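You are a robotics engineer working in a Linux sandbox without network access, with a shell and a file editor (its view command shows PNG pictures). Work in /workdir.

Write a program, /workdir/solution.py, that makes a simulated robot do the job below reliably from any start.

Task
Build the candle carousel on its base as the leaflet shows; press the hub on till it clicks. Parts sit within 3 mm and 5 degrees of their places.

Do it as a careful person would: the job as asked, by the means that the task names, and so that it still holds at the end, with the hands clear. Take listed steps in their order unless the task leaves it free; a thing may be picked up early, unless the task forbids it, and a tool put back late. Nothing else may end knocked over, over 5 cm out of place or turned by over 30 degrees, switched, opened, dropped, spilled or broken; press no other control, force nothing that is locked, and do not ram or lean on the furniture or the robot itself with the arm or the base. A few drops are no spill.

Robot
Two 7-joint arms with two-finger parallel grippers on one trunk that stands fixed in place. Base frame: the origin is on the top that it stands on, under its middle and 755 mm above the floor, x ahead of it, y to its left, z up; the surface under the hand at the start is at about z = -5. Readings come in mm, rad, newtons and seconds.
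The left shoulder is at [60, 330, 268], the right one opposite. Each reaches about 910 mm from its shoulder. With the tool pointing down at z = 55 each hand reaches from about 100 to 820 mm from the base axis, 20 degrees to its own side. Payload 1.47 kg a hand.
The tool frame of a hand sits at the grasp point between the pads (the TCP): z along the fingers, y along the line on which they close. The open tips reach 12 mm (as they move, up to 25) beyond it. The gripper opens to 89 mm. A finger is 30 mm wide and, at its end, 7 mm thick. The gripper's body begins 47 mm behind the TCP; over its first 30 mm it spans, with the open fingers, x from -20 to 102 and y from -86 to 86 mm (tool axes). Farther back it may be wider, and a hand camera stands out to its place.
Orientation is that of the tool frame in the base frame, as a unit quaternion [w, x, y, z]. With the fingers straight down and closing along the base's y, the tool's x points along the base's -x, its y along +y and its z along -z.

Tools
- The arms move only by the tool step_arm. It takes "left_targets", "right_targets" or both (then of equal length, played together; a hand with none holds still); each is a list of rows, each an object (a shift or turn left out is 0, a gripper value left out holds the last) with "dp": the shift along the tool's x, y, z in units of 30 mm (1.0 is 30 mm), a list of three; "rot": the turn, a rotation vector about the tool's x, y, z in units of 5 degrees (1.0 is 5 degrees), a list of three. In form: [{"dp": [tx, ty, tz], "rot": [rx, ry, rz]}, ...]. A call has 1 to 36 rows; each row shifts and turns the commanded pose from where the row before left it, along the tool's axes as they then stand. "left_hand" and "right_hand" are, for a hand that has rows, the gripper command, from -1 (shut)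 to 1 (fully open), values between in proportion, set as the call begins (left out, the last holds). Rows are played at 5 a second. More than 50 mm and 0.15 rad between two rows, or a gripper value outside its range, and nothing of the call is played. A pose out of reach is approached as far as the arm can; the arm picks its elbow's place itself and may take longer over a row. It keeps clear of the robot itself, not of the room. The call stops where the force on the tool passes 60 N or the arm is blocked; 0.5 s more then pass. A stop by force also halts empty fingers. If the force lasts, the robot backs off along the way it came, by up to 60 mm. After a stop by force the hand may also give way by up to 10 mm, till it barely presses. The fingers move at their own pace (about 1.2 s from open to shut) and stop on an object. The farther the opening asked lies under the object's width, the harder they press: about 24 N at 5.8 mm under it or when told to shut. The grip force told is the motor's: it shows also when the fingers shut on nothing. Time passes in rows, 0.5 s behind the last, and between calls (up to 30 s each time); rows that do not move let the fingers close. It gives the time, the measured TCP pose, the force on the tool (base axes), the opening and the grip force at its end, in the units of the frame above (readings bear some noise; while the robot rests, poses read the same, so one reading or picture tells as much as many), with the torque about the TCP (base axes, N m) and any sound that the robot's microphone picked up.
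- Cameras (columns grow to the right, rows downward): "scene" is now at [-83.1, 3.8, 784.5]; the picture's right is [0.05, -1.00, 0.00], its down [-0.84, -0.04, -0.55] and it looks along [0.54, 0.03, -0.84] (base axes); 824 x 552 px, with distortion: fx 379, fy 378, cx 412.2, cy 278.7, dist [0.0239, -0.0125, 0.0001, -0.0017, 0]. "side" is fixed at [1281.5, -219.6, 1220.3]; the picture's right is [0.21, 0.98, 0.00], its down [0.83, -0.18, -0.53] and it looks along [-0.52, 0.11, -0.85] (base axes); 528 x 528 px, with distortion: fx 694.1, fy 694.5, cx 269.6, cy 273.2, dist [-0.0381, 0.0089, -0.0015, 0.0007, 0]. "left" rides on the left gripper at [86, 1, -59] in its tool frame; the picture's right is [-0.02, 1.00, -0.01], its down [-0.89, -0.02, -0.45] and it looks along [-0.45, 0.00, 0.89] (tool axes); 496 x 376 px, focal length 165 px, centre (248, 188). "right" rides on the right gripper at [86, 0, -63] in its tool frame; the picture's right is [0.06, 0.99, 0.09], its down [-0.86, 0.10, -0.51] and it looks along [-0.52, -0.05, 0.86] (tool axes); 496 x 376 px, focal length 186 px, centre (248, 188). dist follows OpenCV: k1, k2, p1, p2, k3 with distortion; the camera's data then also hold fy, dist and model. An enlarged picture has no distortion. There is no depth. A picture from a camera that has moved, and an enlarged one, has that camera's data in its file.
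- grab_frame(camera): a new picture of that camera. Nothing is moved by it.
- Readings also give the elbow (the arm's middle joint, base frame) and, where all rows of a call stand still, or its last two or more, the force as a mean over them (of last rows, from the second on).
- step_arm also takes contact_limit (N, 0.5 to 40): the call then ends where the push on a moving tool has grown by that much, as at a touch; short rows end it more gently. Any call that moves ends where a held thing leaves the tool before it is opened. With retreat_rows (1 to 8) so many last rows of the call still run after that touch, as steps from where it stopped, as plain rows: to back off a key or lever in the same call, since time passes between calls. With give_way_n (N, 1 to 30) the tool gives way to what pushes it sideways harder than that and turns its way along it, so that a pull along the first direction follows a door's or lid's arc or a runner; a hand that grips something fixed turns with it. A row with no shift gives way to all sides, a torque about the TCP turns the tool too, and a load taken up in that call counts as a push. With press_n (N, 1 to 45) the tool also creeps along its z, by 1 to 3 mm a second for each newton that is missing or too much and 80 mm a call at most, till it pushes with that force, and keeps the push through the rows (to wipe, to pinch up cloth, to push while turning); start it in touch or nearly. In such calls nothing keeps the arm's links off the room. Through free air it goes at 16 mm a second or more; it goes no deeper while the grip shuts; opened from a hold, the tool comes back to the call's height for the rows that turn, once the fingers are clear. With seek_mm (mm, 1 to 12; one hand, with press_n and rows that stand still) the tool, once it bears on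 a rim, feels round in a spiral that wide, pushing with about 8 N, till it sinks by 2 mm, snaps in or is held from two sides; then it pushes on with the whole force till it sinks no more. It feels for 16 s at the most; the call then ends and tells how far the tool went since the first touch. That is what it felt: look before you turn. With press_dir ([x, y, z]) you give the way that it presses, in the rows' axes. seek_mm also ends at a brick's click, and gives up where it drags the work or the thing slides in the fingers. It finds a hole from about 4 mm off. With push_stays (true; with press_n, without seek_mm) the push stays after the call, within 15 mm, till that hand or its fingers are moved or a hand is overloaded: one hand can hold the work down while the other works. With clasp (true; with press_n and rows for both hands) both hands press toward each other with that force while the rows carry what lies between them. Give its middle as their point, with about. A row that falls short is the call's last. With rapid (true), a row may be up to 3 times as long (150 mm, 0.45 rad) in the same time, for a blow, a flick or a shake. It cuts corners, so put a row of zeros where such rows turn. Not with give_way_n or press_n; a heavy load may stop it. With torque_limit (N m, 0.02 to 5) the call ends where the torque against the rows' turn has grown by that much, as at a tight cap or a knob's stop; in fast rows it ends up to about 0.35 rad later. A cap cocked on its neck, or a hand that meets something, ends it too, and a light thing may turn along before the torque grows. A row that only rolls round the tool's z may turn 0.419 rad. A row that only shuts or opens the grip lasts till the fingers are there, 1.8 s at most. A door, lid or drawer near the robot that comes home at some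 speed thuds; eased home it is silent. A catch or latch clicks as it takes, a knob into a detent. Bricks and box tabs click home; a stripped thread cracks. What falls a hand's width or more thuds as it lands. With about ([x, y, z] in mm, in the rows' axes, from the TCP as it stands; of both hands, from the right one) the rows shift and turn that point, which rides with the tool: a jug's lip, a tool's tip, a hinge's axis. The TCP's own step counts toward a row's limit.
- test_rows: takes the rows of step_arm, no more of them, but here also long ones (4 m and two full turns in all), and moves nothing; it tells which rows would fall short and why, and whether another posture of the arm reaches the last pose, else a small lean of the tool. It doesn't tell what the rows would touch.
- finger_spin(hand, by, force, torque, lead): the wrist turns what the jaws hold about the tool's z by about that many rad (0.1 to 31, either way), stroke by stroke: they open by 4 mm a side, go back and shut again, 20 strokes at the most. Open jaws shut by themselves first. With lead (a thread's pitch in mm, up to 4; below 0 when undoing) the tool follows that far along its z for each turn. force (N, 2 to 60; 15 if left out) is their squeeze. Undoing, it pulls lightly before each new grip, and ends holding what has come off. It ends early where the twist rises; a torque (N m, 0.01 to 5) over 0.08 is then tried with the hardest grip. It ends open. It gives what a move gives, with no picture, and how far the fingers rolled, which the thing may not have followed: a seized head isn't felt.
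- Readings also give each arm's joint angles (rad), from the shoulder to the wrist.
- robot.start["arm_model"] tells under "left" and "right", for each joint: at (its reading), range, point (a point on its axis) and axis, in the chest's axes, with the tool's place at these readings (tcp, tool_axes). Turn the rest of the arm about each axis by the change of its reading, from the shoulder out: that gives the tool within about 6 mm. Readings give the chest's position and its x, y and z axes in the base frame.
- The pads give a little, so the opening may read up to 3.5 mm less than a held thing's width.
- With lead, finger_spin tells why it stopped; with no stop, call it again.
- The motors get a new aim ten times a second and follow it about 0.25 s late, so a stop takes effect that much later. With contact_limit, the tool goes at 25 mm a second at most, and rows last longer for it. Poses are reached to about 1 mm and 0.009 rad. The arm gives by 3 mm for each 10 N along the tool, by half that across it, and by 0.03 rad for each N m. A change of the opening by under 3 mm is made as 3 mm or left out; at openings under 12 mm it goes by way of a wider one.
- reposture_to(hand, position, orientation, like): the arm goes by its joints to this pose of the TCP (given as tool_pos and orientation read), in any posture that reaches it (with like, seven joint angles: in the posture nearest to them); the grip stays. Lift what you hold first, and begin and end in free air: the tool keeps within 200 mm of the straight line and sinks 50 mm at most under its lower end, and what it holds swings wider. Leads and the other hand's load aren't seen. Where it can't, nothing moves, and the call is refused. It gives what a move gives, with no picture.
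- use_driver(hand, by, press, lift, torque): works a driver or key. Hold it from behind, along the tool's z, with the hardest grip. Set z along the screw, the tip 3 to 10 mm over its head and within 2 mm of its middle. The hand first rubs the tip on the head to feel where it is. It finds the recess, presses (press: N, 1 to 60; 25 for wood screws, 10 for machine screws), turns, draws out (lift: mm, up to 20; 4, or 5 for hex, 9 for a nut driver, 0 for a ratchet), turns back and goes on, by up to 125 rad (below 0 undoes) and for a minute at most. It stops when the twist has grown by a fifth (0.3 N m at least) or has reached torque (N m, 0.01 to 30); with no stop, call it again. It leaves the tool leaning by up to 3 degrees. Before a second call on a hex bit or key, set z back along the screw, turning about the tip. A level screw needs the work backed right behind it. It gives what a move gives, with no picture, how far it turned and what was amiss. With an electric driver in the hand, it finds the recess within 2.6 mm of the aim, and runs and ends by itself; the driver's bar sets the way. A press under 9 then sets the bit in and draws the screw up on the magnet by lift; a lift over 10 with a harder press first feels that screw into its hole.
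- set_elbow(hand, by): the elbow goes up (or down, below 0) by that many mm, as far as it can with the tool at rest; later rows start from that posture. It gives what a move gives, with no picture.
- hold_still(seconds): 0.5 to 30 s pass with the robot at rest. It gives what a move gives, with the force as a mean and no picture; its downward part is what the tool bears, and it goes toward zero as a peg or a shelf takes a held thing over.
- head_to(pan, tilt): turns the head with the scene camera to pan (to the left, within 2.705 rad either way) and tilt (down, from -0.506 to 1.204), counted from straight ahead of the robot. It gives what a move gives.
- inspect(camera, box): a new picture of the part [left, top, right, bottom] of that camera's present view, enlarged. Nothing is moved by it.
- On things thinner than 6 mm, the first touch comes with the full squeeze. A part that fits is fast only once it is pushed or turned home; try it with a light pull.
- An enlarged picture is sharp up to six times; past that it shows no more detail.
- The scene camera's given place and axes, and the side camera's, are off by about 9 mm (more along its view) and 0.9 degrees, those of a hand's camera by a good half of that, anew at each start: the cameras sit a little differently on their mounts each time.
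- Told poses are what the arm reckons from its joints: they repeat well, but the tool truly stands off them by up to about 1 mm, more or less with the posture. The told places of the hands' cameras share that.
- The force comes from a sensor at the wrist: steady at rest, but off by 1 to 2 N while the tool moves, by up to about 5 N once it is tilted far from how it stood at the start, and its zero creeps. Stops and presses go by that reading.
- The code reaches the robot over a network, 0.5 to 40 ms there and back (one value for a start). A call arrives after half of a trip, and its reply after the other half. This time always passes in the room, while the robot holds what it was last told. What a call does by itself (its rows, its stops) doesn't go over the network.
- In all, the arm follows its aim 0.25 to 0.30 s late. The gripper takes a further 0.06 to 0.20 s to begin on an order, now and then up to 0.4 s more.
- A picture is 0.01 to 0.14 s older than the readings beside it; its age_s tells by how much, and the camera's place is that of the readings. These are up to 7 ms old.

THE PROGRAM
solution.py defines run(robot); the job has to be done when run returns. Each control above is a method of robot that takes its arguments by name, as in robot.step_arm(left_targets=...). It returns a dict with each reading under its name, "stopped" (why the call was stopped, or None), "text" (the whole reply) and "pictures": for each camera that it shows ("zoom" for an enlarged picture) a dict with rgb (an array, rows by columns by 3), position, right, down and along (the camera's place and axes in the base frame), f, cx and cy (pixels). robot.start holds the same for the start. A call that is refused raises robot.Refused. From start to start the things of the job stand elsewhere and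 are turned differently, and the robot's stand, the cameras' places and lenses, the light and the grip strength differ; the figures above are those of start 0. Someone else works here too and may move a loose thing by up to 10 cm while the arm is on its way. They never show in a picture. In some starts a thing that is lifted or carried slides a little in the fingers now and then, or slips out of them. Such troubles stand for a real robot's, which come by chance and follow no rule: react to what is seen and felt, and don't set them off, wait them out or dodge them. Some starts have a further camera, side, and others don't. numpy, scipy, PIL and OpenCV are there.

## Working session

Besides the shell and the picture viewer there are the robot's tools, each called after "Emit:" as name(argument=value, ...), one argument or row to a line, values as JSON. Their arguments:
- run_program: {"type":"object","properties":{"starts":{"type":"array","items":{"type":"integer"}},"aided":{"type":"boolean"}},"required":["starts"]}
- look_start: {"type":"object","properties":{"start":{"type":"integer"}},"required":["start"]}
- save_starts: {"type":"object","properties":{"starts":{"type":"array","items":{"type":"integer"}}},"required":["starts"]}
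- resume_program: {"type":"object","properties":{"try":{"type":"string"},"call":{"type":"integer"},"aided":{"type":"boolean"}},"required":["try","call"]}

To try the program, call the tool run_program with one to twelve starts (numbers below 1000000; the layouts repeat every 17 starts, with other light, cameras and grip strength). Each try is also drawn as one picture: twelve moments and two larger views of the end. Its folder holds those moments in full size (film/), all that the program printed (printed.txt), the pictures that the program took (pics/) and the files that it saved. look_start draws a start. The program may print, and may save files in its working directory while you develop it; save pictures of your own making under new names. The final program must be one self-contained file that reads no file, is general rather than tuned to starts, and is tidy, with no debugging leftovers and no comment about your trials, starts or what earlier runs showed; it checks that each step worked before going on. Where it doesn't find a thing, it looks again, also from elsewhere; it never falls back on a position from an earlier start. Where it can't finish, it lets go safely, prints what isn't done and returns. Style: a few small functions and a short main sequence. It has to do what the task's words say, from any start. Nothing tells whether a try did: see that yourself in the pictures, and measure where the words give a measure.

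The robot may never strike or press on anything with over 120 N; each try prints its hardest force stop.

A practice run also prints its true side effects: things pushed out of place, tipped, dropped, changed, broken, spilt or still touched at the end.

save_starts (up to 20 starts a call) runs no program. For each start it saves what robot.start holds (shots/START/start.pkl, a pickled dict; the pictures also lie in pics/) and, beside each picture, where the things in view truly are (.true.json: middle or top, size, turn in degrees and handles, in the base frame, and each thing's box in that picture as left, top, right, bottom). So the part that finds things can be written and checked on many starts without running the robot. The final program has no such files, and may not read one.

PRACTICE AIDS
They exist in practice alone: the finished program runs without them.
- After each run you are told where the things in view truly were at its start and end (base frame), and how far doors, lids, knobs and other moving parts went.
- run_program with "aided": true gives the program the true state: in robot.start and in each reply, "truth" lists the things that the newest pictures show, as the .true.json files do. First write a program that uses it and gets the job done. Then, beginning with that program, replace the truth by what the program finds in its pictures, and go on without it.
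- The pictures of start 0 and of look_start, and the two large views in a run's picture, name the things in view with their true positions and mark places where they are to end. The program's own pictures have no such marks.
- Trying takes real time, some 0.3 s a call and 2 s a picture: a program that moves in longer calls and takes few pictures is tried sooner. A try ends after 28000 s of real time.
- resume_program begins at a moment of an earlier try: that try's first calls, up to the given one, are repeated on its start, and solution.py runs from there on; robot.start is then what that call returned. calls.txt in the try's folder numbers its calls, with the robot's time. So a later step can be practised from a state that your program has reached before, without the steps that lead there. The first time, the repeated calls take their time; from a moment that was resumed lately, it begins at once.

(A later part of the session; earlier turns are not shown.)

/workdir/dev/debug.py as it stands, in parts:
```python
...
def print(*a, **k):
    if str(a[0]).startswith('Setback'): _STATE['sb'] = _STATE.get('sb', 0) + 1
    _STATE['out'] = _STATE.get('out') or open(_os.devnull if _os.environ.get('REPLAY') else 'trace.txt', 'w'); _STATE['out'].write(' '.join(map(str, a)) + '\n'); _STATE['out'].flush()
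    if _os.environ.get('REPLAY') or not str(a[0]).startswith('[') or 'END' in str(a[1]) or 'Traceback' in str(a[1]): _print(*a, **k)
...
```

View /workdir/dev/v.png

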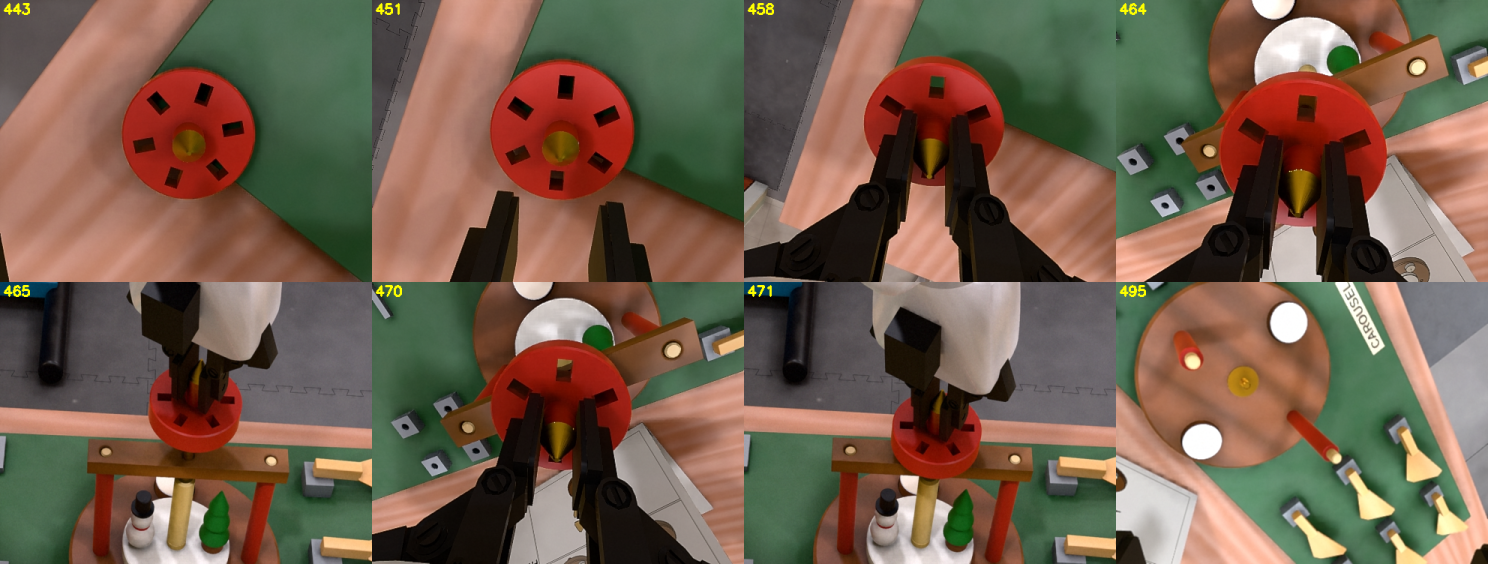

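```bash
cd /workdir/dev; cat src/e_arm.py; ls src
```

```text
# ---------------------------------------------------------------- the robot

OPEN = 89
PARKED = np.array([0.7, -0.3, -0.5, 0.9, 0.0, 1.2, 0.0])
LONGEST_LEG = np.array([0.9, 0.9, 1.2, 1.0, 1.6, 1.6, 3.0])
# The links as (link, from, to, radius), measured from the shoulder with all joints at zero.
LINKS = [(0, (0, 0, 0), (0, -28, 0), 48), (1, (0, 0, 0), (0, 72, 0), 48), (1, (0, 72, 40), (0, 65, 115), 54),
         (1, (0, 65, 115), (0, 0, 150), 49), (2, (0, 0, 150), (0, 0, 215), 46), (2, (0, 0, 215), (52, 0, 293), 48),
         (3, (52, -65, 293), (52, 65, 293), 48), (3, (15, 0, 340), (-25, 0, 430), 75),
         (4, (-25, 0, 430), (-25, 0, 520), 46), (4, (-25, 0, 520), (-25, -55, 590), 42),
         (5, (-25, -55, 635), (-25, 30, 635), 46), (5, (-25, 0, 635), (-101, 0, 625), 46),
         (5, (-101, 0, 625), (-101, 0, 690), 44)]
# The gripper's body and camera as (from, to, radius) in the tool frame.
BODY = [((-7, -40, -60), (-7, 40, -60), 15), ((16, -40, -60), (16, 40, -60), 15), ((3, -27, -82), (3, 27, -82), 30),
        ((2, -18, -112), (2, 18, -112), 35), ((0, -10, -148), (0, 10, -148), 41),
        ((-45, -6, -95), (-45, 6, -95), 18), ((-45, -6, -112), (-45, 6, -112), 18),
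        ((-40, 0, -168), (-42, 0, -168), 17), ((93, 0, -80), (93, 0, -84), 23), ((40, 0, -125), (90, 0, -100), 15)]


def finger_tip(gap):
    """How far the finger tips reach beyond the TCP."""
    return np.sqrt(55 ** 2 - (gap / 2 - 8.2) ** 2) - 29.4


@functools.cache
def gripper_balls(gap):
    tip, inner = finger_tip(gap), gap / 2
    joint, knuckle = (0, inner + 12, tip - 46), (0, 53 + 0.36 * gap, -38 - 0.3 * gap)
    finger = [((-12, inner + 3.5, tip - back), (12, inner + 3.5, tip - back), 3.5) for back in (3.5, 9, 17, 26, 36)]
    finger += [((0, inner + 6, tip - 15), joint, 8), (joint, knuckle, 10), (knuckle, (0, 40, -80), 11)]
    balls = np.vstack([string_of_balls(*row, 1.2) for row in finger])
    return np.vstack([balls, balls * (1, -1, 1, 1), *(string_of_balls(*row) for row in BODY)])


class Camera:
    """Where a camera sits on what carries it; how that differs from what is told, and how far the carrier is off."""

    def __init__(self, name, picture, carrier=STILL):
        self.name, self.whole, self.mount, self.bias = name, view_of(picture), STILL, np.zeros(3)
        self.offset, self.gains = inv(carrier) @ self.whole.pose, colour_gains(picture['rgb'])
        self.whole.rgb = self.balanced(self.whole.rgb)

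    def balanced(self, rgb):
        return np.minimum(rgb * self.gains + 0.5, 255).astype(np.uint8)

    def box_round(self, carrier, point, radius):
        """The part of the picture that shows so much round the point."""
        view = self.whole
        view.pose = carrier @ self.offset @ self.mount
        depth = max((point - view.eye) @ view.pose[:3, 2], 1)
        half = view.size * np.clip(radius * view.focal / depth / view.size[1], 1 / 12, 1 / 2)
        centre = np.clip(view.project(point), half, view.size - half)
        return np.r_[centre - half, centre + half].round().astype(int).tolist()


class Arm:
    """One arm: its geometry, its latest readings and what it holds."""

    def __init__(self, robot, side):
        start, model = robot.start, robot.start['arm_model'][side]
        chest = pose_of(start['chest position'], np.transpose(start['chest axes']))
        self.robot, self.side = robot, side
        self.load, self.grip, self.hold, self.clicked, self.bumps = None, None, None, False, 0
        self.pivots, self.axes = place_points(chest, model['point']), unit(model['axis'] @ chest[:3, :3].T)
        self.at, self.limits = np.array(model['at']), np.transpose(model['range'])
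        self.tool = chest @ pose_of(model['tcp'], np.transpose(model['tool_axes']))
        self.screws = np.zeros((7, 4, 4))
        self.screws[:, :3, :3] = np.cross(np.eye(3), self.axes[:, None])
        self.screws[:, :3, 3] = np.cross(self.pivots, self.axes)
        straight = inv(self.frames(np.zeros(7))) @ pose_of(self.shoulder)
        strings = [(link, string_of_balls(*place_points(straight[link], [a, b]), r)) for link, a, b, r in LINKS]
        self.link_of = np.concatenate([[link] * len(balls) for link, balls in strings])
        self.link_balls = np.vstack([balls for _, balls in strings])
        self.neighbour = Thing('parked arm', pose_of(self.shoulder * (1, -1, 1)))
        self.camera = Camera(side, start['pictures'][side], self.told_pose(start))
        self.note(start)

    @property
    def shoulder(self):
        return self.pivots[0]

    @property
    def parked(self):
        return abs(self.joints - PARKED)[:4].max() < 0.25

    def frames(self, joints):
        """How each link has moved from where the model has it."""
        angles = (joints - self.at)[..., None, None]
        steps = STILL + np.sin(angles) * self.screws + (1 - np.cos(angles)) * (self.screws @ self.screws)
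        return np.stack(list(itertools.accumulate(np.moveaxis(steps, -3, 0), np.matmul)), -3)

    def tool_at(self, joints):
        return self.frames(joints)[..., 6, :, :] @ self.tool

    def links_at(self, joints):
        frames = self.frames(joints)[..., self.link_of, :, :]
        return place_points(frames, self.link_balls[:, None, :3])[..., 0, :], self.link_balls[:, 3]

    def hand_at(self, poses, gap=None):
        balls = gripper_balls(round(self.gap if gap is None else gap))
        return place_points(poses, balls[:, :3]), balls[:, 3]

    def balls(self):
        return Balls(*map(np.concatenate, zip(self.links_at(self.joints), self.hand_at(self.pose))))

    def first_guess(self, poses, swing):
        """Rough joint angles for tool poses, with the elbow swung out by so much."""
        wrists = place_points(poses, [(0, 0, -200)])[:, 0] - self.shoulder
        joints = np.tile([0, 0.3, swing, 1.6, 0, 1.3, 0], (len(poses), 1))
        joints[:, 0] = np.arctan2(wrists[:, 1], wrists[:, 0]) * self.axes[0, 2] - 0.7 * swing
        relative = inv(self.tool_at(joints)) @ poses
        roll = np.arctan2(relative[:, 1, 0] - relative[:, 0, 1], relative[:, 0, 0] + relative[:, 1, 1])
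        joints[:, 6] = roll * (self.axes[6] @ self.tool[:3, 2])
        return joints

    def solve(self, poses, joints):
        """Joint angles for tool poses, found from the given ones, and which of them reach."""
        joints, busy = joints.copy(), np.ones(len(poses), bool)
        for _ in range(16):
            if not busy.any():
                break
            frames = self.frames(joints[busy])
            tools = frames[:, 6] @ self.tool
            axes = (frames[..., :3, :3] @ self.axes[..., None])[..., 0]
            levers = tools[:, None, :3, 3] - place_points(frames, self.pivots[:, None])[..., 0, :]
            slopes = np.dstack([np.cross(axes, levers) / 300, axes])
            slopes[:, 2] = 0
            error = np.c_[(poses[busy] - tools)[:, :3, 3] / 300, rotation_vector(poses[busy] @ inv(tools))]
            step = (slopes @ np.linalg.solve(slopes.swapaxes(1, 2) @ slopes + 1e-3 * np.eye(6), error[..., None]))
            joints[busy] += (step / np.maximum(1, 1.5 * abs(step).max(1, keepdims=True)))[..., 0]
            busy[busy] = abs(error).max(1) > 0.005
        within = ((joints > self.limits[0] + 0.08) & (joints < self.limits[1] - 0.08)).all(1)
        return joints, ~busy & within & (joints[:, 3] > 0.6) & (abs(joints[:, 4]) < 2.2)

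    def told_pose(self, reply):
        w, x, y, z = reply[f'{self.side}_orientation']
        return pose_of(reply[f'{self.side}_tool_pos'], Rotation.from_quat([x, y, z, w]).as_matrix())

    def note(self, reply):
        """Takes in the readings of a reply; returns why the call was stopped, if it was."""
        self.pose = pose_of(self.camera.bias) @ self.told_pose(reply)
        self.joints = np.array(reply[f'{self.side}_joint angles'])
        self.gap, self.squeeze = reply[f'{self.side}_finger_gap'], reply[f'{self.side}_grasp_force']
        self.clicked |= any(sound in reply.get('text', '').partition('heard')[2] for sound in ('snap', 'click'))
        if self.load:
            self.load.pose = self.pose @ inv(self.hold)
        if 'blocked' in (reply.get('stopped') or ''):
            self.bumps += 1
            raise Setback(f'the {self.side} arm has met something')
        return reply.get('stopped')

    def step(self, rows, **options):
        return self.note(self.robot.step_arm(**{f'{self.side}_targets': rows}, **options))

    def rest(self):
        self.note(self.robot.hold_still(seconds=0.5))

    def set_gap(self, gap):
        self.step([{}], **{f'{self.side}_hand': float(np.clip(2 * gap / OPEN - 1, -1, 1))})

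    def glide(self, target, pace=20.0, **options):
        """Moves the tool straight to the target, pace mm a row; returns why it stopped short, if it did."""
        way, swing = (target - self.pose)[:3, 3], rotation_vector(inv(self.pose) @ target)
        count = int(np.ceil(max(norm(way) / pace, norm(swing) / 0.08, 1)))
        axes = self.pose[:3, :3] @ Rotation.from_rotvec(np.outer(np.arange(count) / count, swing)).as_matrix()
        rows = [{'dp': dp.tolist(), 'rot': (np.degrees(swing) / count / 5).tolist()} for dp in way @ axes / count / 30]
        stops = (self.step(rows[some], **options) for some in batches(rows, 36))
        return next(filter(None, stops), None)

    def reposture(self, pose, joints):
        x, y, z, w = Rotation.from_matrix(pose[:3, :3]).as_quat().tolist()
        return self.note(self.robot.reposture_to(hand=self.side, position=(pose[:3, 3] - self.camera.bias).tolist(),
                                                 orientation=[w, x, y, z], like=joints.tolist()))

    def swing(self, joints, target=None):
        """Turns the joints evenly to these angles, leg by leg, and ends exactly at the target."""
        legs = int(np.ceil(max(1, *abs(joints - self.joints) / LONGEST_LEG)))
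        path = np.linspace(self.joints, joints, 5 * legs + 1)[1:]
        poses = self.tool_at(path)
        if target is not None:
            poses[-1] = target
        for angles, leg in zip(path[4::5], np.split(poses, legs)):
            try:
                stopped = self.reposture(leg[-1], angles)
            except self.robot.Refused:
                stopped = next(filter(None, map(self.glide, leg)), None)
            if stopped or distance(self.pose, leg[-1]) > 8:
                raise Setback(stopped or f'the {self.side} arm has not got where it should')
a_geometry.py
b_parts.py
c_vision.py
d_search.py
e_arm.py
f_shop.py
g_find.py
h_plan.py
i_skills.py
```

```bash
cd /workdir/dev; cat src/i_skills.py
```

```text
# ---------------------------------------------------------------- watching the carousel

def arrange(shop):
    """Puts the built parts where their seats now are."""
    for part in shop.built:
        part.pose = part.parent.pose @ part.seat


def free_seats(shop, kind):
    """What takes the kind, and its seats that are still empty."""
    _, parent, seats = next(step for step in LEAFLET if step[0] == kind)
    parent = shop.the(parent)
    taken = [part.seat for part in shop.built if part.kind == kind]
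    seats = [seat for seat in seats if all(distance(seat, other) > 5 for other in taken)]
    return parent, [seat @ turn('z', angle) for seat in seats for angle in ((0, 180) if kind == 'turntable' else (0,))]


def set_rotor(shop, angle):
    turntable = shop.the('turntable')
    turntable.seat = pose_of(turntable.seat[:3, 3]) @ turn('z', angle)
    arrange(shop)


def rotor_angle(shop):
    return heading(shop.the('turntable').seat[:, 0])


def rotor_skew(shop):
    """How far the figures and the vanes are out of line with the posts. The vanes, being farther out, count double."""
    return wrap(rotor_angle(shop), 180) + wrap(heading(shop.the('hub').seat[:, 0]), 60) * 2 / 3


def rotor_marks(shop):
    """What shows how the rotor is turned."""
    return [part.holes() if part.kind in ('turntable', 'hub') else part
            for part in shop.built if part.kind in ROTOR]


def follow_rotor(shop, views):
    """Finds how the rotor is turned. It counts as unturned unless the views plainly show otherwise."""
    @functools.cache
    def evidence(by, reach=2.5):
        set_rotor(shop, before + by)
        return support(rotor_marks(shop), views, shop.things, reach) - min(1.5 * abs(by), 8 + abs(by) / 60)

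    before = rotor_angle(shop)
    rough = max(range(-18, 19, 6), key=evidence)
    if evidence(rough) < 6 * len(rotor_marks(shop)):
        rough = max(range(-180, 180, 6), key=evidence)
    set_rotor(shop, before + rough)
    marks = rotor_marks(shop)
    fit(marks, views, leeway(0.2, (0.1, 0.1, 3)), 3, shop.things, marks[0].pose)
    fine = wrap(heading((inv(shop.the('base').pose) @ marks[0].pose)[:, 0]) - before)
    set_rotor(shop, before + max(0, fine, key=lambda by: evidence(by, 1.0)))


def follow_carousel(shop, views, head=None):
    """Brings the place of the base and the turn of the rotor up to date."""
    base = shop.the('base')
    base.pose = shift(z=shop.floor - base.pose[2, 3]) @ base.pose
    arrange(shop)
    steady = [base, *(part for part in shop.built if part.kind not in ('snowman', 'fir', 'vane'))]
    fit(steady, views, leeway((3, 3, 0.4), (0, 0, 2)), 5, shop.things, base.pose)
    arrange(shop)
    if support(steady, views, shop.things, 1) < 0:
        raise Astray('the carousel is not where it was')
    if head:
        aim_head(shop, steady, head, leeway(1.5, 0.2), 4)
    if shop.built:
        follow_rotor(shop, [*views, head] if head else views)


def refind_carousel(shop):
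    """Searches for the base again, after it has not been where it was."""
    base, tiles = shop.the('base'), head_tiles(shop)
    found = find_base(shop, tiles)
    angle = heading(base.pose[:, 0])
    base.pose = shift(*found.pose[:2, 3], shop.floor) @ turn('z', angle + wrap(heading(found.pose[:, 0]) - angle, 180))
    arrange(shop)
    follow_carousel(shop, tiles)


def misfit(part, pose):
    """How far a part is from a pose, as a share of what is allowed."""
    nearest = min(pose @ symmetries(part.kind), key=lambda way: norm(rotation_vector(inv(way) @ part.pose)))
    round_ = PERIODS.get(part.kind) == 0 or part.kind in ('turntable', 'hub')
    degrees = (degrees_between(nearest[:3, 2], part.pose[:3, 2]) if round_
               else np.degrees(norm(rotation_vector(inv(nearest) @ part.pose))))
    return max(norm(part.middle - part.copy(nearest).middle) / (4 if part.kind == 'vane' else 2.5), degrees / 4.5)


def count_as_built(shop, part, parent, seat):
    angle = heading((inv(parent.pose @ seat) @ part.pose)[:, 0]) if part.kind in ('turntable', 'hub') else 0
    part.parent, part.seat = parent, seat @ turn('z', angle) @ turn('y', VANE_SAG if part.kind == 'vane' else 0)
    shop.built.append(part)
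    arrange(shop)


def accept_if_seated(shop, part):
    """Counts a part that was found as built if it sits in one of its seats."""
    parent, seats = free_seats(shop, part.kind)
    seat = min(seats, key=lambda one: misfit(part, parent.pose @ one))
    if misfit(part, parent.pose @ seat) < 1:
        count_as_built(shop, part, parent, seat)
    return part in shop.built


def look_round(shop, thing, count, radius, reach):
    """Pictures of the carousel or a part of it from several sides, some from low down."""
    views = []
    for _ in range(count):
        views.append(look(shop, shop.arms_by_distance(thing)[0], thing, radius, reach, views, steep=(30, 50, 68)))
    return views


def seems_displaced(shop, part, views, score):
    """Whether the views bear out another pose of a built part far better than with that score."""
    shop.things.remove(part)
    rival = locate(shop, part, views, anyhow=True)
    shop.things.append(part)
    return rival.score > max(score + 0.12, 0.6) and misfit(rival, part.pose) > 1


def confirm(shop, part, views):
    """Whether these or better views show a built part in its seat; if not, it counts as loose again."""
    for closer in False, True:
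        if closer:
            views = look_round(shop, part, 2, part.shape.radius + 45, 260)
            follow_carousel(shop, views)
        seen = part.copy()
        fit([seen], views, leeway(2, (3, 3, 5)), 4, shop.besides(part))
        score = agreement(seen, views, shop.besides(part))
        sure = score > 0.56 or closer and score > 0.38 and not seems_displaced(shop, part, views, score)
        if sure and misfit(seen, part.pose) < 1:
            if part.kind in ('turntable', 'hub'):
                part.seat = part.seat @ turn('z', heading((inv(part.pose) @ seen.pose)[:, 0]))
            arrange(shop)
            return True
    shop.built.remove(part)
    return False


def check_work(shop):
    """Looks the carousel over from all round; whether every built part is still in its seat."""
    whole = Thing('carousel', shop.the('base').pose, Shape(('wood', lathe((80, 30), (80, 170)))))
    views = look_round(shop, whole, 3, 130, 330)
    follow_carousel(shop, views)
    bearing = [part.parent for part in shop.built]
    return all([confirm(shop, part, views) for part in list(shop.built) if part not in bearing])


# ---------------------------------------------------------------- handling a part

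def holds(arm, grip):
    return arm.gap > max(grip.width - 5, 3) and arm.squeeze > 2


def take_hold(shop, part, plan, views=()):
    """Closes the fingers on the part, after a last look from just above it."""
    arm, gap, relative = plan.arm, plan.grip.width + PLAY, inv(part.pose) @ plan.tool
    _, back, _ = handling(shop, arm, plan.tool[None], gap, LIFT, shop.besides(part))
    arm.set_gap(gap)
    travel(shop, arm, back[0], plan.tool @ shift(z=-BACK))
    view = hand_picture(shop, arm, part.middle, part.shape.radius + 25)
    if part in shop.built:
        follow_carousel(shop, [view])
    else:
        fit([part], [*views, view], leeway(2, 1), 3, shop.things)
        fit([part], [view], leeway((1.5, 1.5, 0.3), 0.2), 2, shop.things, pose_of(part.middle, view.pose[:3, :3]))
    if agreement(part, [view], shop.things) < 0.42:
        raise Setback(f'the {part.kind} is no longer where it was')
    tool = part.pose @ relative
    if arm.glide(tool @ shift(z=-12), contact_limit=8) or arm.glide(tool, 2.5, contact_limit=6):
        if distance(arm.pose, tool) > 2:
            arm.glide(tool @ shift(z=-BACK))
            raise Setback(f'the fingers met something on the way to the {part.kind}')
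    arm.set_gap(GENTLE.get(part.kind, 0))
    if not holds(arm, plan.grip) or arm.gap > plan.grip.width + 5.5:
        let_go(arm, gap)
        raise Setback(f'the fingers did not get the {part.kind}')


def let_go(arm, gap):
    arm.load = None
    arm.set_gap(gap)
    arm.glide(arm.pose @ shift(z=-12), 4)
    arm.glide(arm.pose @ shift(z=12 - BACK), contact_limit=15)


def landing(shop, part):
    """Where a falling part would first meet something."""
    drops = np.array([shift(z=-drop) @ part.pose for drop in range(0, 1000, 4)])
    skins = place_points(drops, part.shape.skin)
    return drops[(shop.gaps(skins, np.zeros(skins.shape[1]), shop.besides(part)).min(1) < 0).argmax()]


def squared(hold, point):
    """The hold after flat faces of the part have come to lie against the pads."""
    closing = hold[:3, 1]
    face = np.sign(closing) * (abs(closing) == abs(closing).max())
    swing = unit(np.cross(closing, face)) * np.radians(degrees_between(closing, face))
    return twist(np.r_[point, swing]) @ shift(*-point) @ hold


def held_askew(arm):
    return arm.load.kind == 'vane' and arm.gap > 13.5


def find_in_hand(shop, arm, views, slides=(0, 12)):
    """Measures how the part sits in the fingers, where it may have swung or slid; returns how surely.

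    The hand shades the part, so the fits are judged without regard to colour.
    """
    def fitted(start, bonus=0.0, errors=leeway((5, 0.5, 6), (6, 15, 4)), reach=12):
        moved = part.copy(start @ part.pose)
        fit([moved], views, errors, reach, shop.besides(part), frame)
        moved.shape = part.shape.colourless
        return agreement(moved, views, shop.besides(part), 0.4) + bonus, moved.pose

    part = arm.load
    if part.kind in ('vane', 'beam') and not held_askew(arm):
        part.pose = arm.pose @ inv(squared(arm.hold, arm.grip.point))
    frame = pose_of(place_points(part.pose, arm.grip.point), arm.pose[:3, :3])
    tries = [fitted(STILL, 0.04, leeway((0.8, 0.3, 1.2), (1, 5, 2)), 4), *(fitted(shift(z=-by)) for by in slides)]
    if max(score for score, _ in tries) < 0.68:
        swung = [fitted(frame @ turn('y', angle) @ inv(frame), -0.1) for angle in both_ways(25, 50)]
        tries += [(score, pose) for score, pose in swung if score > 0.52]
    score, part.pose = max(tries, key=lambda item: item[0])
    arm.hold = inv(part.pose) @ arm.pose
    early = shortfall(symmetries(part.kind) @ arm.hold, arm.grip.width, arm.grip.rim)
    arm.grip = arm.grip._replace(point=part.local(frame[:3, 3]), early=min(early, ENTRIES[part.kind] - 3))
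    return score


def check_load(shop, arm):
    """Makes sure that the fingers still have the part. One that has slid to a thinner place is lifted back."""
    while arm.load and not holds(arm, arm.grip):
        part, height = arm.load, arm.load.middle[2]
        arm.rest()
        view = hand_picture(shop, arm, part.middle, part.shape.radius + 50)
        arm.grip = arm.grip._replace(width=arm.gap)
        if not holds(arm, arm.grip):
            arm.load, part.pose = None, landing(shop, part)
            arm.glide(arm.pose @ shift(z=-30), contact_limit=8)
            raise Fallen(f'the {part.kind} has slipped out of the fingers')
        print(f'The {part.kind} has slid in the fingers.')
        find_in_hand(shop, arm, [view], range(0, 61, 12))
        arm.glide(shift(z=max(height - part.middle[2], 0)) @ arm.pose, 4, contact_limit=15)


def look_at_load(shop, arm):
    check_load(shop, arm)
    return find_in_hand(shop, arm, [hand_picture(shop, arm, arm.load.middle, arm.load.shape.radius + 25)])


def pick_up(shop, part, plan, views):
    """Takes the part and lifts it; whether it then sits in the fingers well enough to be built in."""
    arm = plan.arm
    take_hold(shop, part, plan, views)
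    arm.load, arm.grip, arm.hold, taken = part, plan.grip, inv(part.pose) @ arm.pose, arm.pose
    arm.hold = arm.hold @ shift(y=(inv(arm.hold) @ np.r_[plan.grip.point, 1])[1])
    for rise, pace in (18, 4), (LIFT - 18, 14):
        arm.glide(shift(z=rise) @ arm.pose, pace, contact_limit=15)
        check_load(shop, arm)
    if distance(arm.pose, taken) < 14:
        arm.glide(taken, 2, contact_limit=6)
        let_go(arm, plan.grip.width + PLAY)
        raise Setback(f'the {part.kind} does not come free')
    return look_at_load(shop, arm) > 0.36 and not held_askew(arm)


def carry_over(shop, arm, targets, rise, raised, extra=0.0):
    """Takes the held part to above the best of the targets; returns the pose that it is to get there."""
    part, grip = arm.load, arm.grip._replace(pose=arm.hold)
    costs, tools = grip_costs(shop, arm, part, targets, [grip], rise, raised)
    if not np.isfinite(costs.min()):
        raise Setback(f'the {part.kind} cannot be put there as it is held')
    tool = tools[(costs[:, 0] + extra).argmin(), 0]
    _, _, above = handling(shop, arm, tool[None], grip.width + PLAY, rise, shop.besides(part))
    travel(shop, arm, above[0], shift(z=rise) @ tool)
    check_load(shop, arm)
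    return shift(z=-raised) @ tool @ inv(grip.pose)


def lay_down(shop, arm):
    """Leaves the held part on the mat, the right way up if that can be done, else as it hangs."""
    check_load(shop, arm)
    up = -arm.hold[:3, 2]
    hanging = -np.degrees(np.arcsin(np.clip(up[0], -1, 1))), heading(up[:0:-1]), 3, 50
    places, costs = lying_places(shop, arm.load, [*RELEASES[arm.load.kind], hanging])
    place = carry_over(shop, arm, places, LIFT, DROP, costs)
    look_at_load(shop, arm)
    if not arm.glide(shift(z=8) @ place @ arm.hold, 8, contact_limit=6):
        arm.glide(shift(z=-6) @ place @ arm.hold, 1.3, contact_limit=4)
    let_go(arm, arm.grip.width + PLAY)


def lower_into(shop, arm, seat, nudges):
    """Lowers the held part into its seat, feeling round it where it meets the rim."""
    entry, goal = ENTRIES[arm.load.kind], seat @ arm.hold
    for nudge in nudges:
        mouth = shift(*nudge, entry + 2.5) @ goal
        arm.glide(mouth, 4, contact_limit=8)
        arm.glide(mouth)
        for limit in 4, 8:
            arm.glide(shift(z=goal[2, 3] - 3 - arm.pose[2, 3]) @ arm.pose, 1.3, contact_limit=limit)
            check_load(shop, arm)
            if (arm.pose - goal)[2, 3] < arm.grip.early + 2.5:
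                return True
        arm.glide(shift(z=mouth[2, 3] - arm.pose[2, 3]) @ arm.pose, 4)
    return False


def press_home(arm):
    """Presses the hub straight down, harder and harder, till it clicks."""
    for force in 15, 25, 33, 40, 45:
        if arm.clicked:
            break
        arm.step([{}] * 6, press_n=force, press_dir=(-arm.pose[2, :3]).tolist())
    if not arm.clicked:
        arm.glide(shift(z=ENTRIES['hub'] + HOVER) @ arm.pose, 4)
        raise Setback('the hub has not clicked')


def watch(shop, arm, point, radius):
    """Pictures by the hand and the head, by which the carousel and the held part are brought up to date."""
    own, head = hand_picture(shop, arm, point, radius), head_picture(shop, point, radius + 20)
    check_load(shop, arm)
    follow_carousel(shop, [own], head)
    if arm.load:
        find_in_hand(shop, arm, [own, head])
    return own, head


def hover(shop, arm, radius):
    """Brings the held part over a free seat, once more if it has shifted much; returns its pose in that seat."""
    part = arm.load
    parent, seats = free_seats(shop, part.kind)
    for _ in range(2):
        goal = carry_over(shop, arm, [parent.pose @ seat for seat in seats], ENTRIES[part.kind] + HOVER,
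                          arm.grip.early + 1.5)
        seat, planned = inv(parent.pose) @ goal, goal @ arm.hold
        watch(shop, arm, (part.middle + goal[:3, 3]) / 2, radius)
        if abs(place_points(parent.pose @ seat @ arm.hold - planned, [(0, 0, 20), (0, 0, -60)])).max() < 6:
            break
    return parent.pose @ seat


def insert(shop, arm):
    """Puts the held part into a free seat, and checks that it sits there."""
    part, arm.clicked = arm.load, False
    radius = max(70, part.shape.radius + 25)
    for ring in 0, 0.9, 1.6:
        goal = hover(shop, arm, radius)
        nudges = [(0, 0)] + [turn('z', angle)[:2, 0] * ring for angle in range(0, 360, 60) if ring]
        if lower_into(shop, arm, goal, nudges):
            watch(shop, arm, part.middle, radius)
            if part.kind == 'hub' or misfit(part, shift(z=arm.grip.early) @ goal) < 2.5:
                break
        arm.glide(shift(z=(goal @ arm.hold - arm.pose)[2, 3] + ENTRIES[part.kind] + HOVER) @ arm.pose, 5)
    else:
        raise Setback(f'the {part.kind} does not go in')
    if part.kind == 'hub':
        press_home(arm)
    let_go(arm, arm.grip.width + PLAY)
    parent, seats = free_seats(shop, part.kind)
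    count_as_built(shop, part, parent, min(seats, key=lambda seat: norm(parent.pose @ seat - goal)))
    if not confirm(shop, part, watch(shop, arm, part.middle, radius)):
        raise Setback(f'the {part.kind} does not seem to sit right')


def turn_rotor(shop, by):
    """Turns the rotor by its spindle or, once that is on, by the hub."""
    handle = [part for part in shop.built if part.kind in ('turntable', 'hub')][-1]
    grips, plans = [grip for grip in GRIPS[handle.kind] if grip.pose[2, 2] < -0.999], []
    for arm, grip in itertools.product(shop.arms, grips):
        tools = handle.pose @ symmetries(handle.kind) @ grip.pose
        costs, joints, _ = handling(shop, arm, tools, grip.width + PLAY, LIFT, shop.besides(handle))
        ends = joints[:, 6] - np.radians(by) * (arm.axes[6] @ arm.tool[:3, 2])
        plans += [Plan(cost + grip.cost + arm.parked + abs(end) / 3, arm, grip, tool)
                  for cost, end, tool in zip(costs, ends, tools) if abs(end) < 2.8 and np.isfinite(cost)]
    plan, angle = cheapest(plans), rotor_angle(shop) + by
    if not plan.arm:
        raise Setback('no hand can turn the rotor')
    take_hold(shop, handle, plan)
    plan.arm.glide(plan.arm.pose @ turn('z', rotor_angle(shop) - angle), contact_limit=12)
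    set_rotor(shop, angle)
    let_go(plan.arm, plan.grip.width + PLAY)
    follow_carousel(shop, [hand_picture(shop, plan.arm, handle.middle, 110)])


# ---------------------------------------------------------------- the job

def set_aside(shop, blocker):
    """Moves a loose part that is in the way to a free place."""
    blocker.failures += 1
    part, views = study(shop, blocker)
    if part:
        plan = easiest_take(shop, part)
        if not plan.arm:
            raise Setback(f'no grip suits the {part.kind} that is in the way')
        pick_up(shop, part, plan, views)
        lay_down(shop, plan.arm)


def fit_part(shop, kind):
    """Finds a loose part of the kind and builds it in, or lays it ready for that."""
    part, views = find_part(shop, kind)
    if accept_if_seated(shop, part):
        return
    part.failures += 1
    takes = {arm: ways_to_take(shop, arm, part) for arm in shop.arms}
    if not any(takes.values()):
        return set_aside(shop, find_blocker(shop, part))
    plan, by, direct = plan_direct(shop, part, takes), 0, True
    if plan.cost > 16 and kind in ROTOR and kind != 'turntable':
        turned, angle = plan_with_turn(shop, part, takes)
        plan, by = (turned._replace(cost=turned.cost + 4), angle) if turned.cost + 4 < plan.cost else (plan, 0)
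    if plan.cost > 20 and (detour := plan_detour(shop, part, takes)).cost + 10 < plan.cost:
        plan, by, direct = detour, 0, False
    if by:
        turn_rotor(shop, by)
    if not pick_up(shop, part, plan, views) or not direct:
        return lay_down(shop, plan.arm)
    try:
        insert(shop, plan.arm)
    except Astray:
        refind_carousel(shop)
        insert(shop, plan.arm)


def missing(shop):
    return [kind for kind, count in PARTS.items() for _ in range(count - sum(p.kind == kind for p in shop.built))]


def free_hand(shop, arm):
    """Puts the held part down: on the mat or, if there is no way there, onto whatever is under it."""
    part = arm.load
    for _ in range(4):
        part.failures += 1
        try:
            return lay_down(shop, arm)
        except Setback:
            if not arm.load:
                raise
    arm.glide(shift(z=-6) @ landing(shop, part) @ arm.hold, 2, contact_limit=4)
    let_go(arm, arm.grip.width + PLAY)
    raise Fallen(f'the {part.kind} has had to be left where it was')


def free_hands(shop):
    for arm in shop.arms:
        if arm.load:
            free_hand(shop, arm)


def next_move(shop):
    """Does the next thing that the carousel needs; whether it is finished."""
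    free_hands(shop)
    if missing(shop):
        fit_part(shop, missing(shop)[0])
    elif check_work(shop):
        if abs(rotor_skew(shop)) < 1.5:
            return True
        turn_rotor(shop, -rotor_skew(shop))
    return False


def build(shop):
    tries, remedy = collections.Counter(), None
    while tries[len(shop.built)] < 20:
        tries[len(shop.built)] += 1
        try:
            if remedy:
                remedy(shop)
                remedy = None
            if next_move(shop):
                return
        except Setback as setback:
            print(f'Setback: {setback}.')
            remedy = {Astray: refind_carousel, Fallen: check_work}.get(type(setback))
    raise Hopeless('too many setbacks')


def withdraw(shop):
    """Leaves the hands empty and clear of the work."""
    for _ in range(4):
        try:
            free_hands(shop)
            return park(shop, *shop.arms)
        except (Setback, shop.robot.Refused) as setback:
            print(f'Setback: {setback}.')


def run(robot):
    shop = Shop(robot)
    try:
        survey(shop)
        build(shop)
        print('The carousel is built.')
    except (Setback, Hopeless, robot.Refused) as reason:
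        print(f'Stopped: {reason}. Not built in: {", ".join(missing(shop)) or "nothing"}.')
    withdraw(shop)
```

```bash
cd /workdir; ls -d */048_start375 048_start375 2>/dev/null; D=$(find . -maxdepth 2 -name '048_start375'); echo $D; sed -n 465,490p $D/calls.txt | cut -c1-400; cat $D/printed.txt | head -20; cat dev/src/f_shop.py
```

```text
runs/048_start375
./runs/048_start375
465 648.2 s inspect
466 650.6 s step_arm
467 651.3 s step_arm
468 655.5 s step_arm
469 656.5 s hold_still
470 656.5 s inspect
471 656.5 s inspect
472 659.5 s step_arm
473 661.2 s step_arm
474 663.0 s step_arm
475 665.2 s step_arm
476 668.0 s reposture_to
477 669.3 s reposture_to
478 670.6 s reposture_to
479 672.5 s reposture_to
480 673.5 s reposture_to
481 677.2 s reposture_to
482 679.7 s reposture_to
483 681.8 s reposture_to
484 683.1 s step_arm
485 684.2 s step_arm
486 685.4 s step_arm
487 688.0 s step_arm
488 690.0 s reposture_to
489 691.9 s reposture_to
490 693.2 s reposture_to
Setback: the left arm has met something.
Setback: the hub has had to be left where it was.
Setback: the carousel is not where it was.
Setback: the hub has not clicked.
Setback: the hub has had to be left where it was.
Setback: no hand can turn the rotor.
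Setback: no hand can turn the rotor.
Setback: no hand can turn the rotor.
Setback: no hand can turn the rotor.
Setback: no hand can turn the rotor.
Setback: no hand can turn the rotor.
Setback: no hand can turn the rotor.
Setback: no hand can turn the rotor.
Setback: no hand can turn the rotor.
Setback: no hand can turn the rotor.
Setback: no hand can turn the rotor.
Setback: no hand can turn the rotor.
Setback: no hand can turn the rotor.
Setback: no hand can turn the rotor.
Setback: no hand can turn the rotor.


# ---------------------------------------------------------------- moving clear of things

FAR = 40.0
# How much more room is left while the cameras are not yet set right.
WARY = 20.0
SWINGS = 0.0, -0.6, 0.6, -1.1


class Shop:
    """The robot and what it knows of its surroundings."""

    def __init__(self, robot):
        self.robot, self.arms = robot, [Arm(robot, side) for side in ('right', 'left')]
        self.things, self.built, self.uneven, self.head = [], [], [], None
        self.floor, self.wary, self.dice = 7.0, WARY, np.random.default_rng(0)

    def whim(self, part):
        """A cost by chance, so that what has failed with a part is not tried in just the same way again."""
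        return self.dice.uniform(0, 1.5 * np.clip(part.failures - 1, 0, 3))

    def the(self, kind):
        return next(thing for thing in self.things if thing.kind == kind and (kind not in PARTS or thing in self.built))

    def loose(self, kind):
        return [thing for thing in self.things if thing.kind == kind and thing not in self.built]

    def besides(self, *things):
        return [thing for thing in self.things if thing not in things]

    def arms_by_distance(self, thing):
        return sorted(self.arms, key=lambda arm: norm(arm.shoulder - thing.middle))

    def off_mat(self, point):
        """How far beside the mat the point is."""
        mat = self.the('mat')
        return norm(np.maximum(abs(mat.local(point)) - mat.shape.corners.max(0), 0)[:2])

    def floor_at(self, point):
        return self.floor - MAT_THICKNESS * (self.off_mat(point) > 0)

    def gaps(self, centres, radii, things):
        """For each cluster of balls, how far it stays from the table, from the trunk and from each thing."""
        lows = centres[..., 2] - radii
        columns = [lows.min(1) - (self.floor - MAT_THICKNESS)]
        for thing in [Thing('trunk', STILL), *things]:
            top = place_points(thing.pose, thing.shape.corners)[:, 2].max()
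            rows, balls = np.nonzero(lows < top + FAR)
            close = norm(centres[rows, balls] - thing.middle, axis=1) - radii[balls] < thing.shape.radius + FAR / 2
            rows, balls, column = rows[close], balls[close], np.full(len(centres), FAR)
            for part in batches(rows, 4000):
                gaps = thing.shape.gaps(thing.local(centres[rows[part], balls[part]])) - radii[balls[part]]
                np.minimum.at(column, rows[part], gaps)
            columns.append(column)
        return np.array(columns).T


def crowding(gaps, least, fade):
    """What it costs to come so near to things; endless where a gap is under the least."""
    return np.where(gaps.min(1) < least, np.inf, 3 * np.exp(-gaps / fade).sum(1))


def cut_off(shop, arm, joints):
    """For each posture: would the bulge of the shoulder have to pass through the easel to get there?"""
    sweep = np.c_[np.linspace(-2, 2, 41), np.tile(PARKED[1:], (41, 1))]
    tight = sweep[shop.gaps(*arm.links_at(sweep), [shop.the('easel')])[:, -1] < 3, 0]
    return ((joints[:, :1] - tight) * (PARKED[0] - tight) < 0).any(1)


def strain(shop, arm, joints, reached):
    """What each posture costs for being near a limit, stretched out, close to something or cut off."""
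    cost, ok = np.full(len(joints), np.inf), joints[reached]
    tall = [arm.neighbour, *(thing for thing in shop.besides(arm.load) if thing.kind not in ('mat', 'holder'))]
    limits = np.c_[0.6 - ok[:, 3], ok[:, 3] - 3, -abs(ok[:, 5]), 1.5 * (abs(ok[:, 6]) - 3)]
    margin = shop.wary / 2 + 5 * min(arm.bumps, 3)
    cost[reached] = (2.5 * crowding(shop.gaps(*arm.links_at(ok), tall) - margin, -margin, 8)
                     + 3 * np.exp(limits / 0.15).sum(1) + 0.5 * abs(ok[:, 2]) + 50 * cut_off(shop, arm, ok))
    return cost


def postures(shop, arm, poses):
    """The easiest joint angles for each tool pose, and their cost."""
    joints, cost = np.zeros((len(poses), 7)), np.full(len(poses), np.inf)
    for swing in SWINGS:
        rows = np.flatnonzero(cost > 0.5 * abs(swing) + 0.2)
        if len(rows):
            found, reached = arm.solve(poses[rows], arm.first_guess(poses[rows], swing))
            costs = strain(shop, arm, found, reached)
            better = costs < cost[rows]
            joints[rows[better]], cost[rows[better]] = found[better], costs[better]
    return joints, cost


def gaps_along(shop, arm, path, swell=0.0):
    """For each posture, how far the arm stays from the table and from each thing, with hand and load so much bigger."""
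    tools = arm.tool_at(path)
    clusters = [arm.links_at(path), arm.hand_at(tools)]
    if arm.load:
        skin = arm.load.shape.skin
        clusters.append((place_points(tools @ inv(arm.hold), skin), np.full(len(skin), 1.0)))
    centres, radii = zip(*clusters)
    return shop.gaps(np.hstack(centres), np.r_[radii[0], np.concatenate(radii[1:]) + swell],
                     [arm.neighbour, *shop.besides(arm.load)])


def leg_cost(shop, arm, start, end, usual):
    """The cost of turning the joints evenly, and how much nearer than usual that comes to a thing."""
    path = np.linspace(start, end, 5 + int(norm((end - start) * (55, 55, 30, 40, 12, 20, 8))))
    gaps = gaps_along(shop, arm, path)[1:]
    steps = norm(np.diff(arm.tool_at(path)[:, :3, 3], axis=0), axis=1) + 1
    squeeze = (np.minimum(usual, FAR / 2) - gaps).max()
    cost = steps @ np.exp(-np.maximum(gaps, 0) / 9).sum(1) / 4 + steps.sum() / 150 + max(0, squeeze)
    return (np.inf if (gaps < np.minimum(usual - 3, 2)).any() else cost), squeeze


def postures_near(arm, joints):
    """Postures to go by: with the hand straight up, tipped back or swung at the shoulder, and with the arm raised."""
    tools = np.array([shift(z=rise) for rise in (50, 110, 180)]) @ arm.tool_at(joints)
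    raised, reached = arm.solve(tools, np.tile(joints, (len(tools), 1)))
    at_shoulder = np.pad([(0, -0.2), (0, -0.55), (0.25, -0.2), (-0.25, -0.2)], ((0, 0), (0, 5)))
    return [*raised[reached], *(joints + at_shoulder), np.r_[joints[0], -0.2, joints[2], 1.4, joints[4:]]]


def leg_ends(shop, arm, start, end):
    """Postures that divide a way into legs. The hand strays on a long leg, so near things they are short."""
    length, middle = (abs(end - start) / LONGEST_LEG).max(), (start + end) / 2
    if length < 0.2 or length < 1 and gaps_along(shop, arm, np.linspace(start, end, 13), 100 * length).min() > 0:
        return [end]
    return leg_ends(shop, arm, start, middle) + leg_ends(shop, arm, middle, end)


def travel(shop, arm, joints, target=None):
    """Takes the arm to a posture, by way of higher ones where things are near. Hemmed in, it feels its way up."""
    if joints is not PARKED:
        park(shop, *(other for other in shop.arms if other is not arm))
    usual = gaps_along(shop, arm, np.array([arm.joints, joints])).min(0)
    stops = [arm.joints, joints]
    leg = functools.cache(lambda a, b: leg_cost(shop, arm, stops[a], stops[b], usual))
    routes = [(0, 1)]
    if leg(0, 1)[1] > 1:
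        firsts, lasts = (postures_near(arm, stop) for stop in stops)
        stops += firsts + lasts
        ways = [()] + [(index,) for index in range(2, len(stops))]
        routes = [(0, *a, *b, 1) for a in ways[:1 + len(firsts)] for b in [(), *ways[1 + len(firsts):]]]
    costs = [sum(1 + leg(*pair)[0] for pair in itertools.pairwise(route)) for route in routes]
    if not np.isfinite(min(costs)):
        if gaps_along(shop, arm, arm.joints[None]).min() < 2:
            arm.glide(shift(z=30) @ arm.pose, 4, contact_limit=8)
        raise Setback(f'there is no clear way for the {arm.side} arm')
    for a, b in itertools.pairwise(routes[np.argmin(costs)]):
        for end in leg_ends(shop, arm, stops[a], stops[b]):
            arm.swing(end, target if end is joints else None)


def park(shop, *arms):
    for arm in arms:
        if not arm.parked:
            travel(shop, arm, PARKED)
```

```bash
cd /workdir; cp solution.py dev/final_048.py; cat > solution.py <<'EOF'
import numpy as np
from scipy.spatial.transform import Rotation
def run(robot):
    s = robot.hold_still(seconds=0.5)
    print(s['text'])
    w,x,y,z = s['left_orientation']
    R = Rotation.from_quat([x,y,z,w]).as_matrix()
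    print(R)
    for f in 15, 25:
        r = robot.step_arm(left_targets=[{}]*6, press_n=f, press_dir=(-R[2,:3]).tolist())
        print('-----', f, r['stopped'])
        print(r['text'])
EOF
```

```text
(no output)
```

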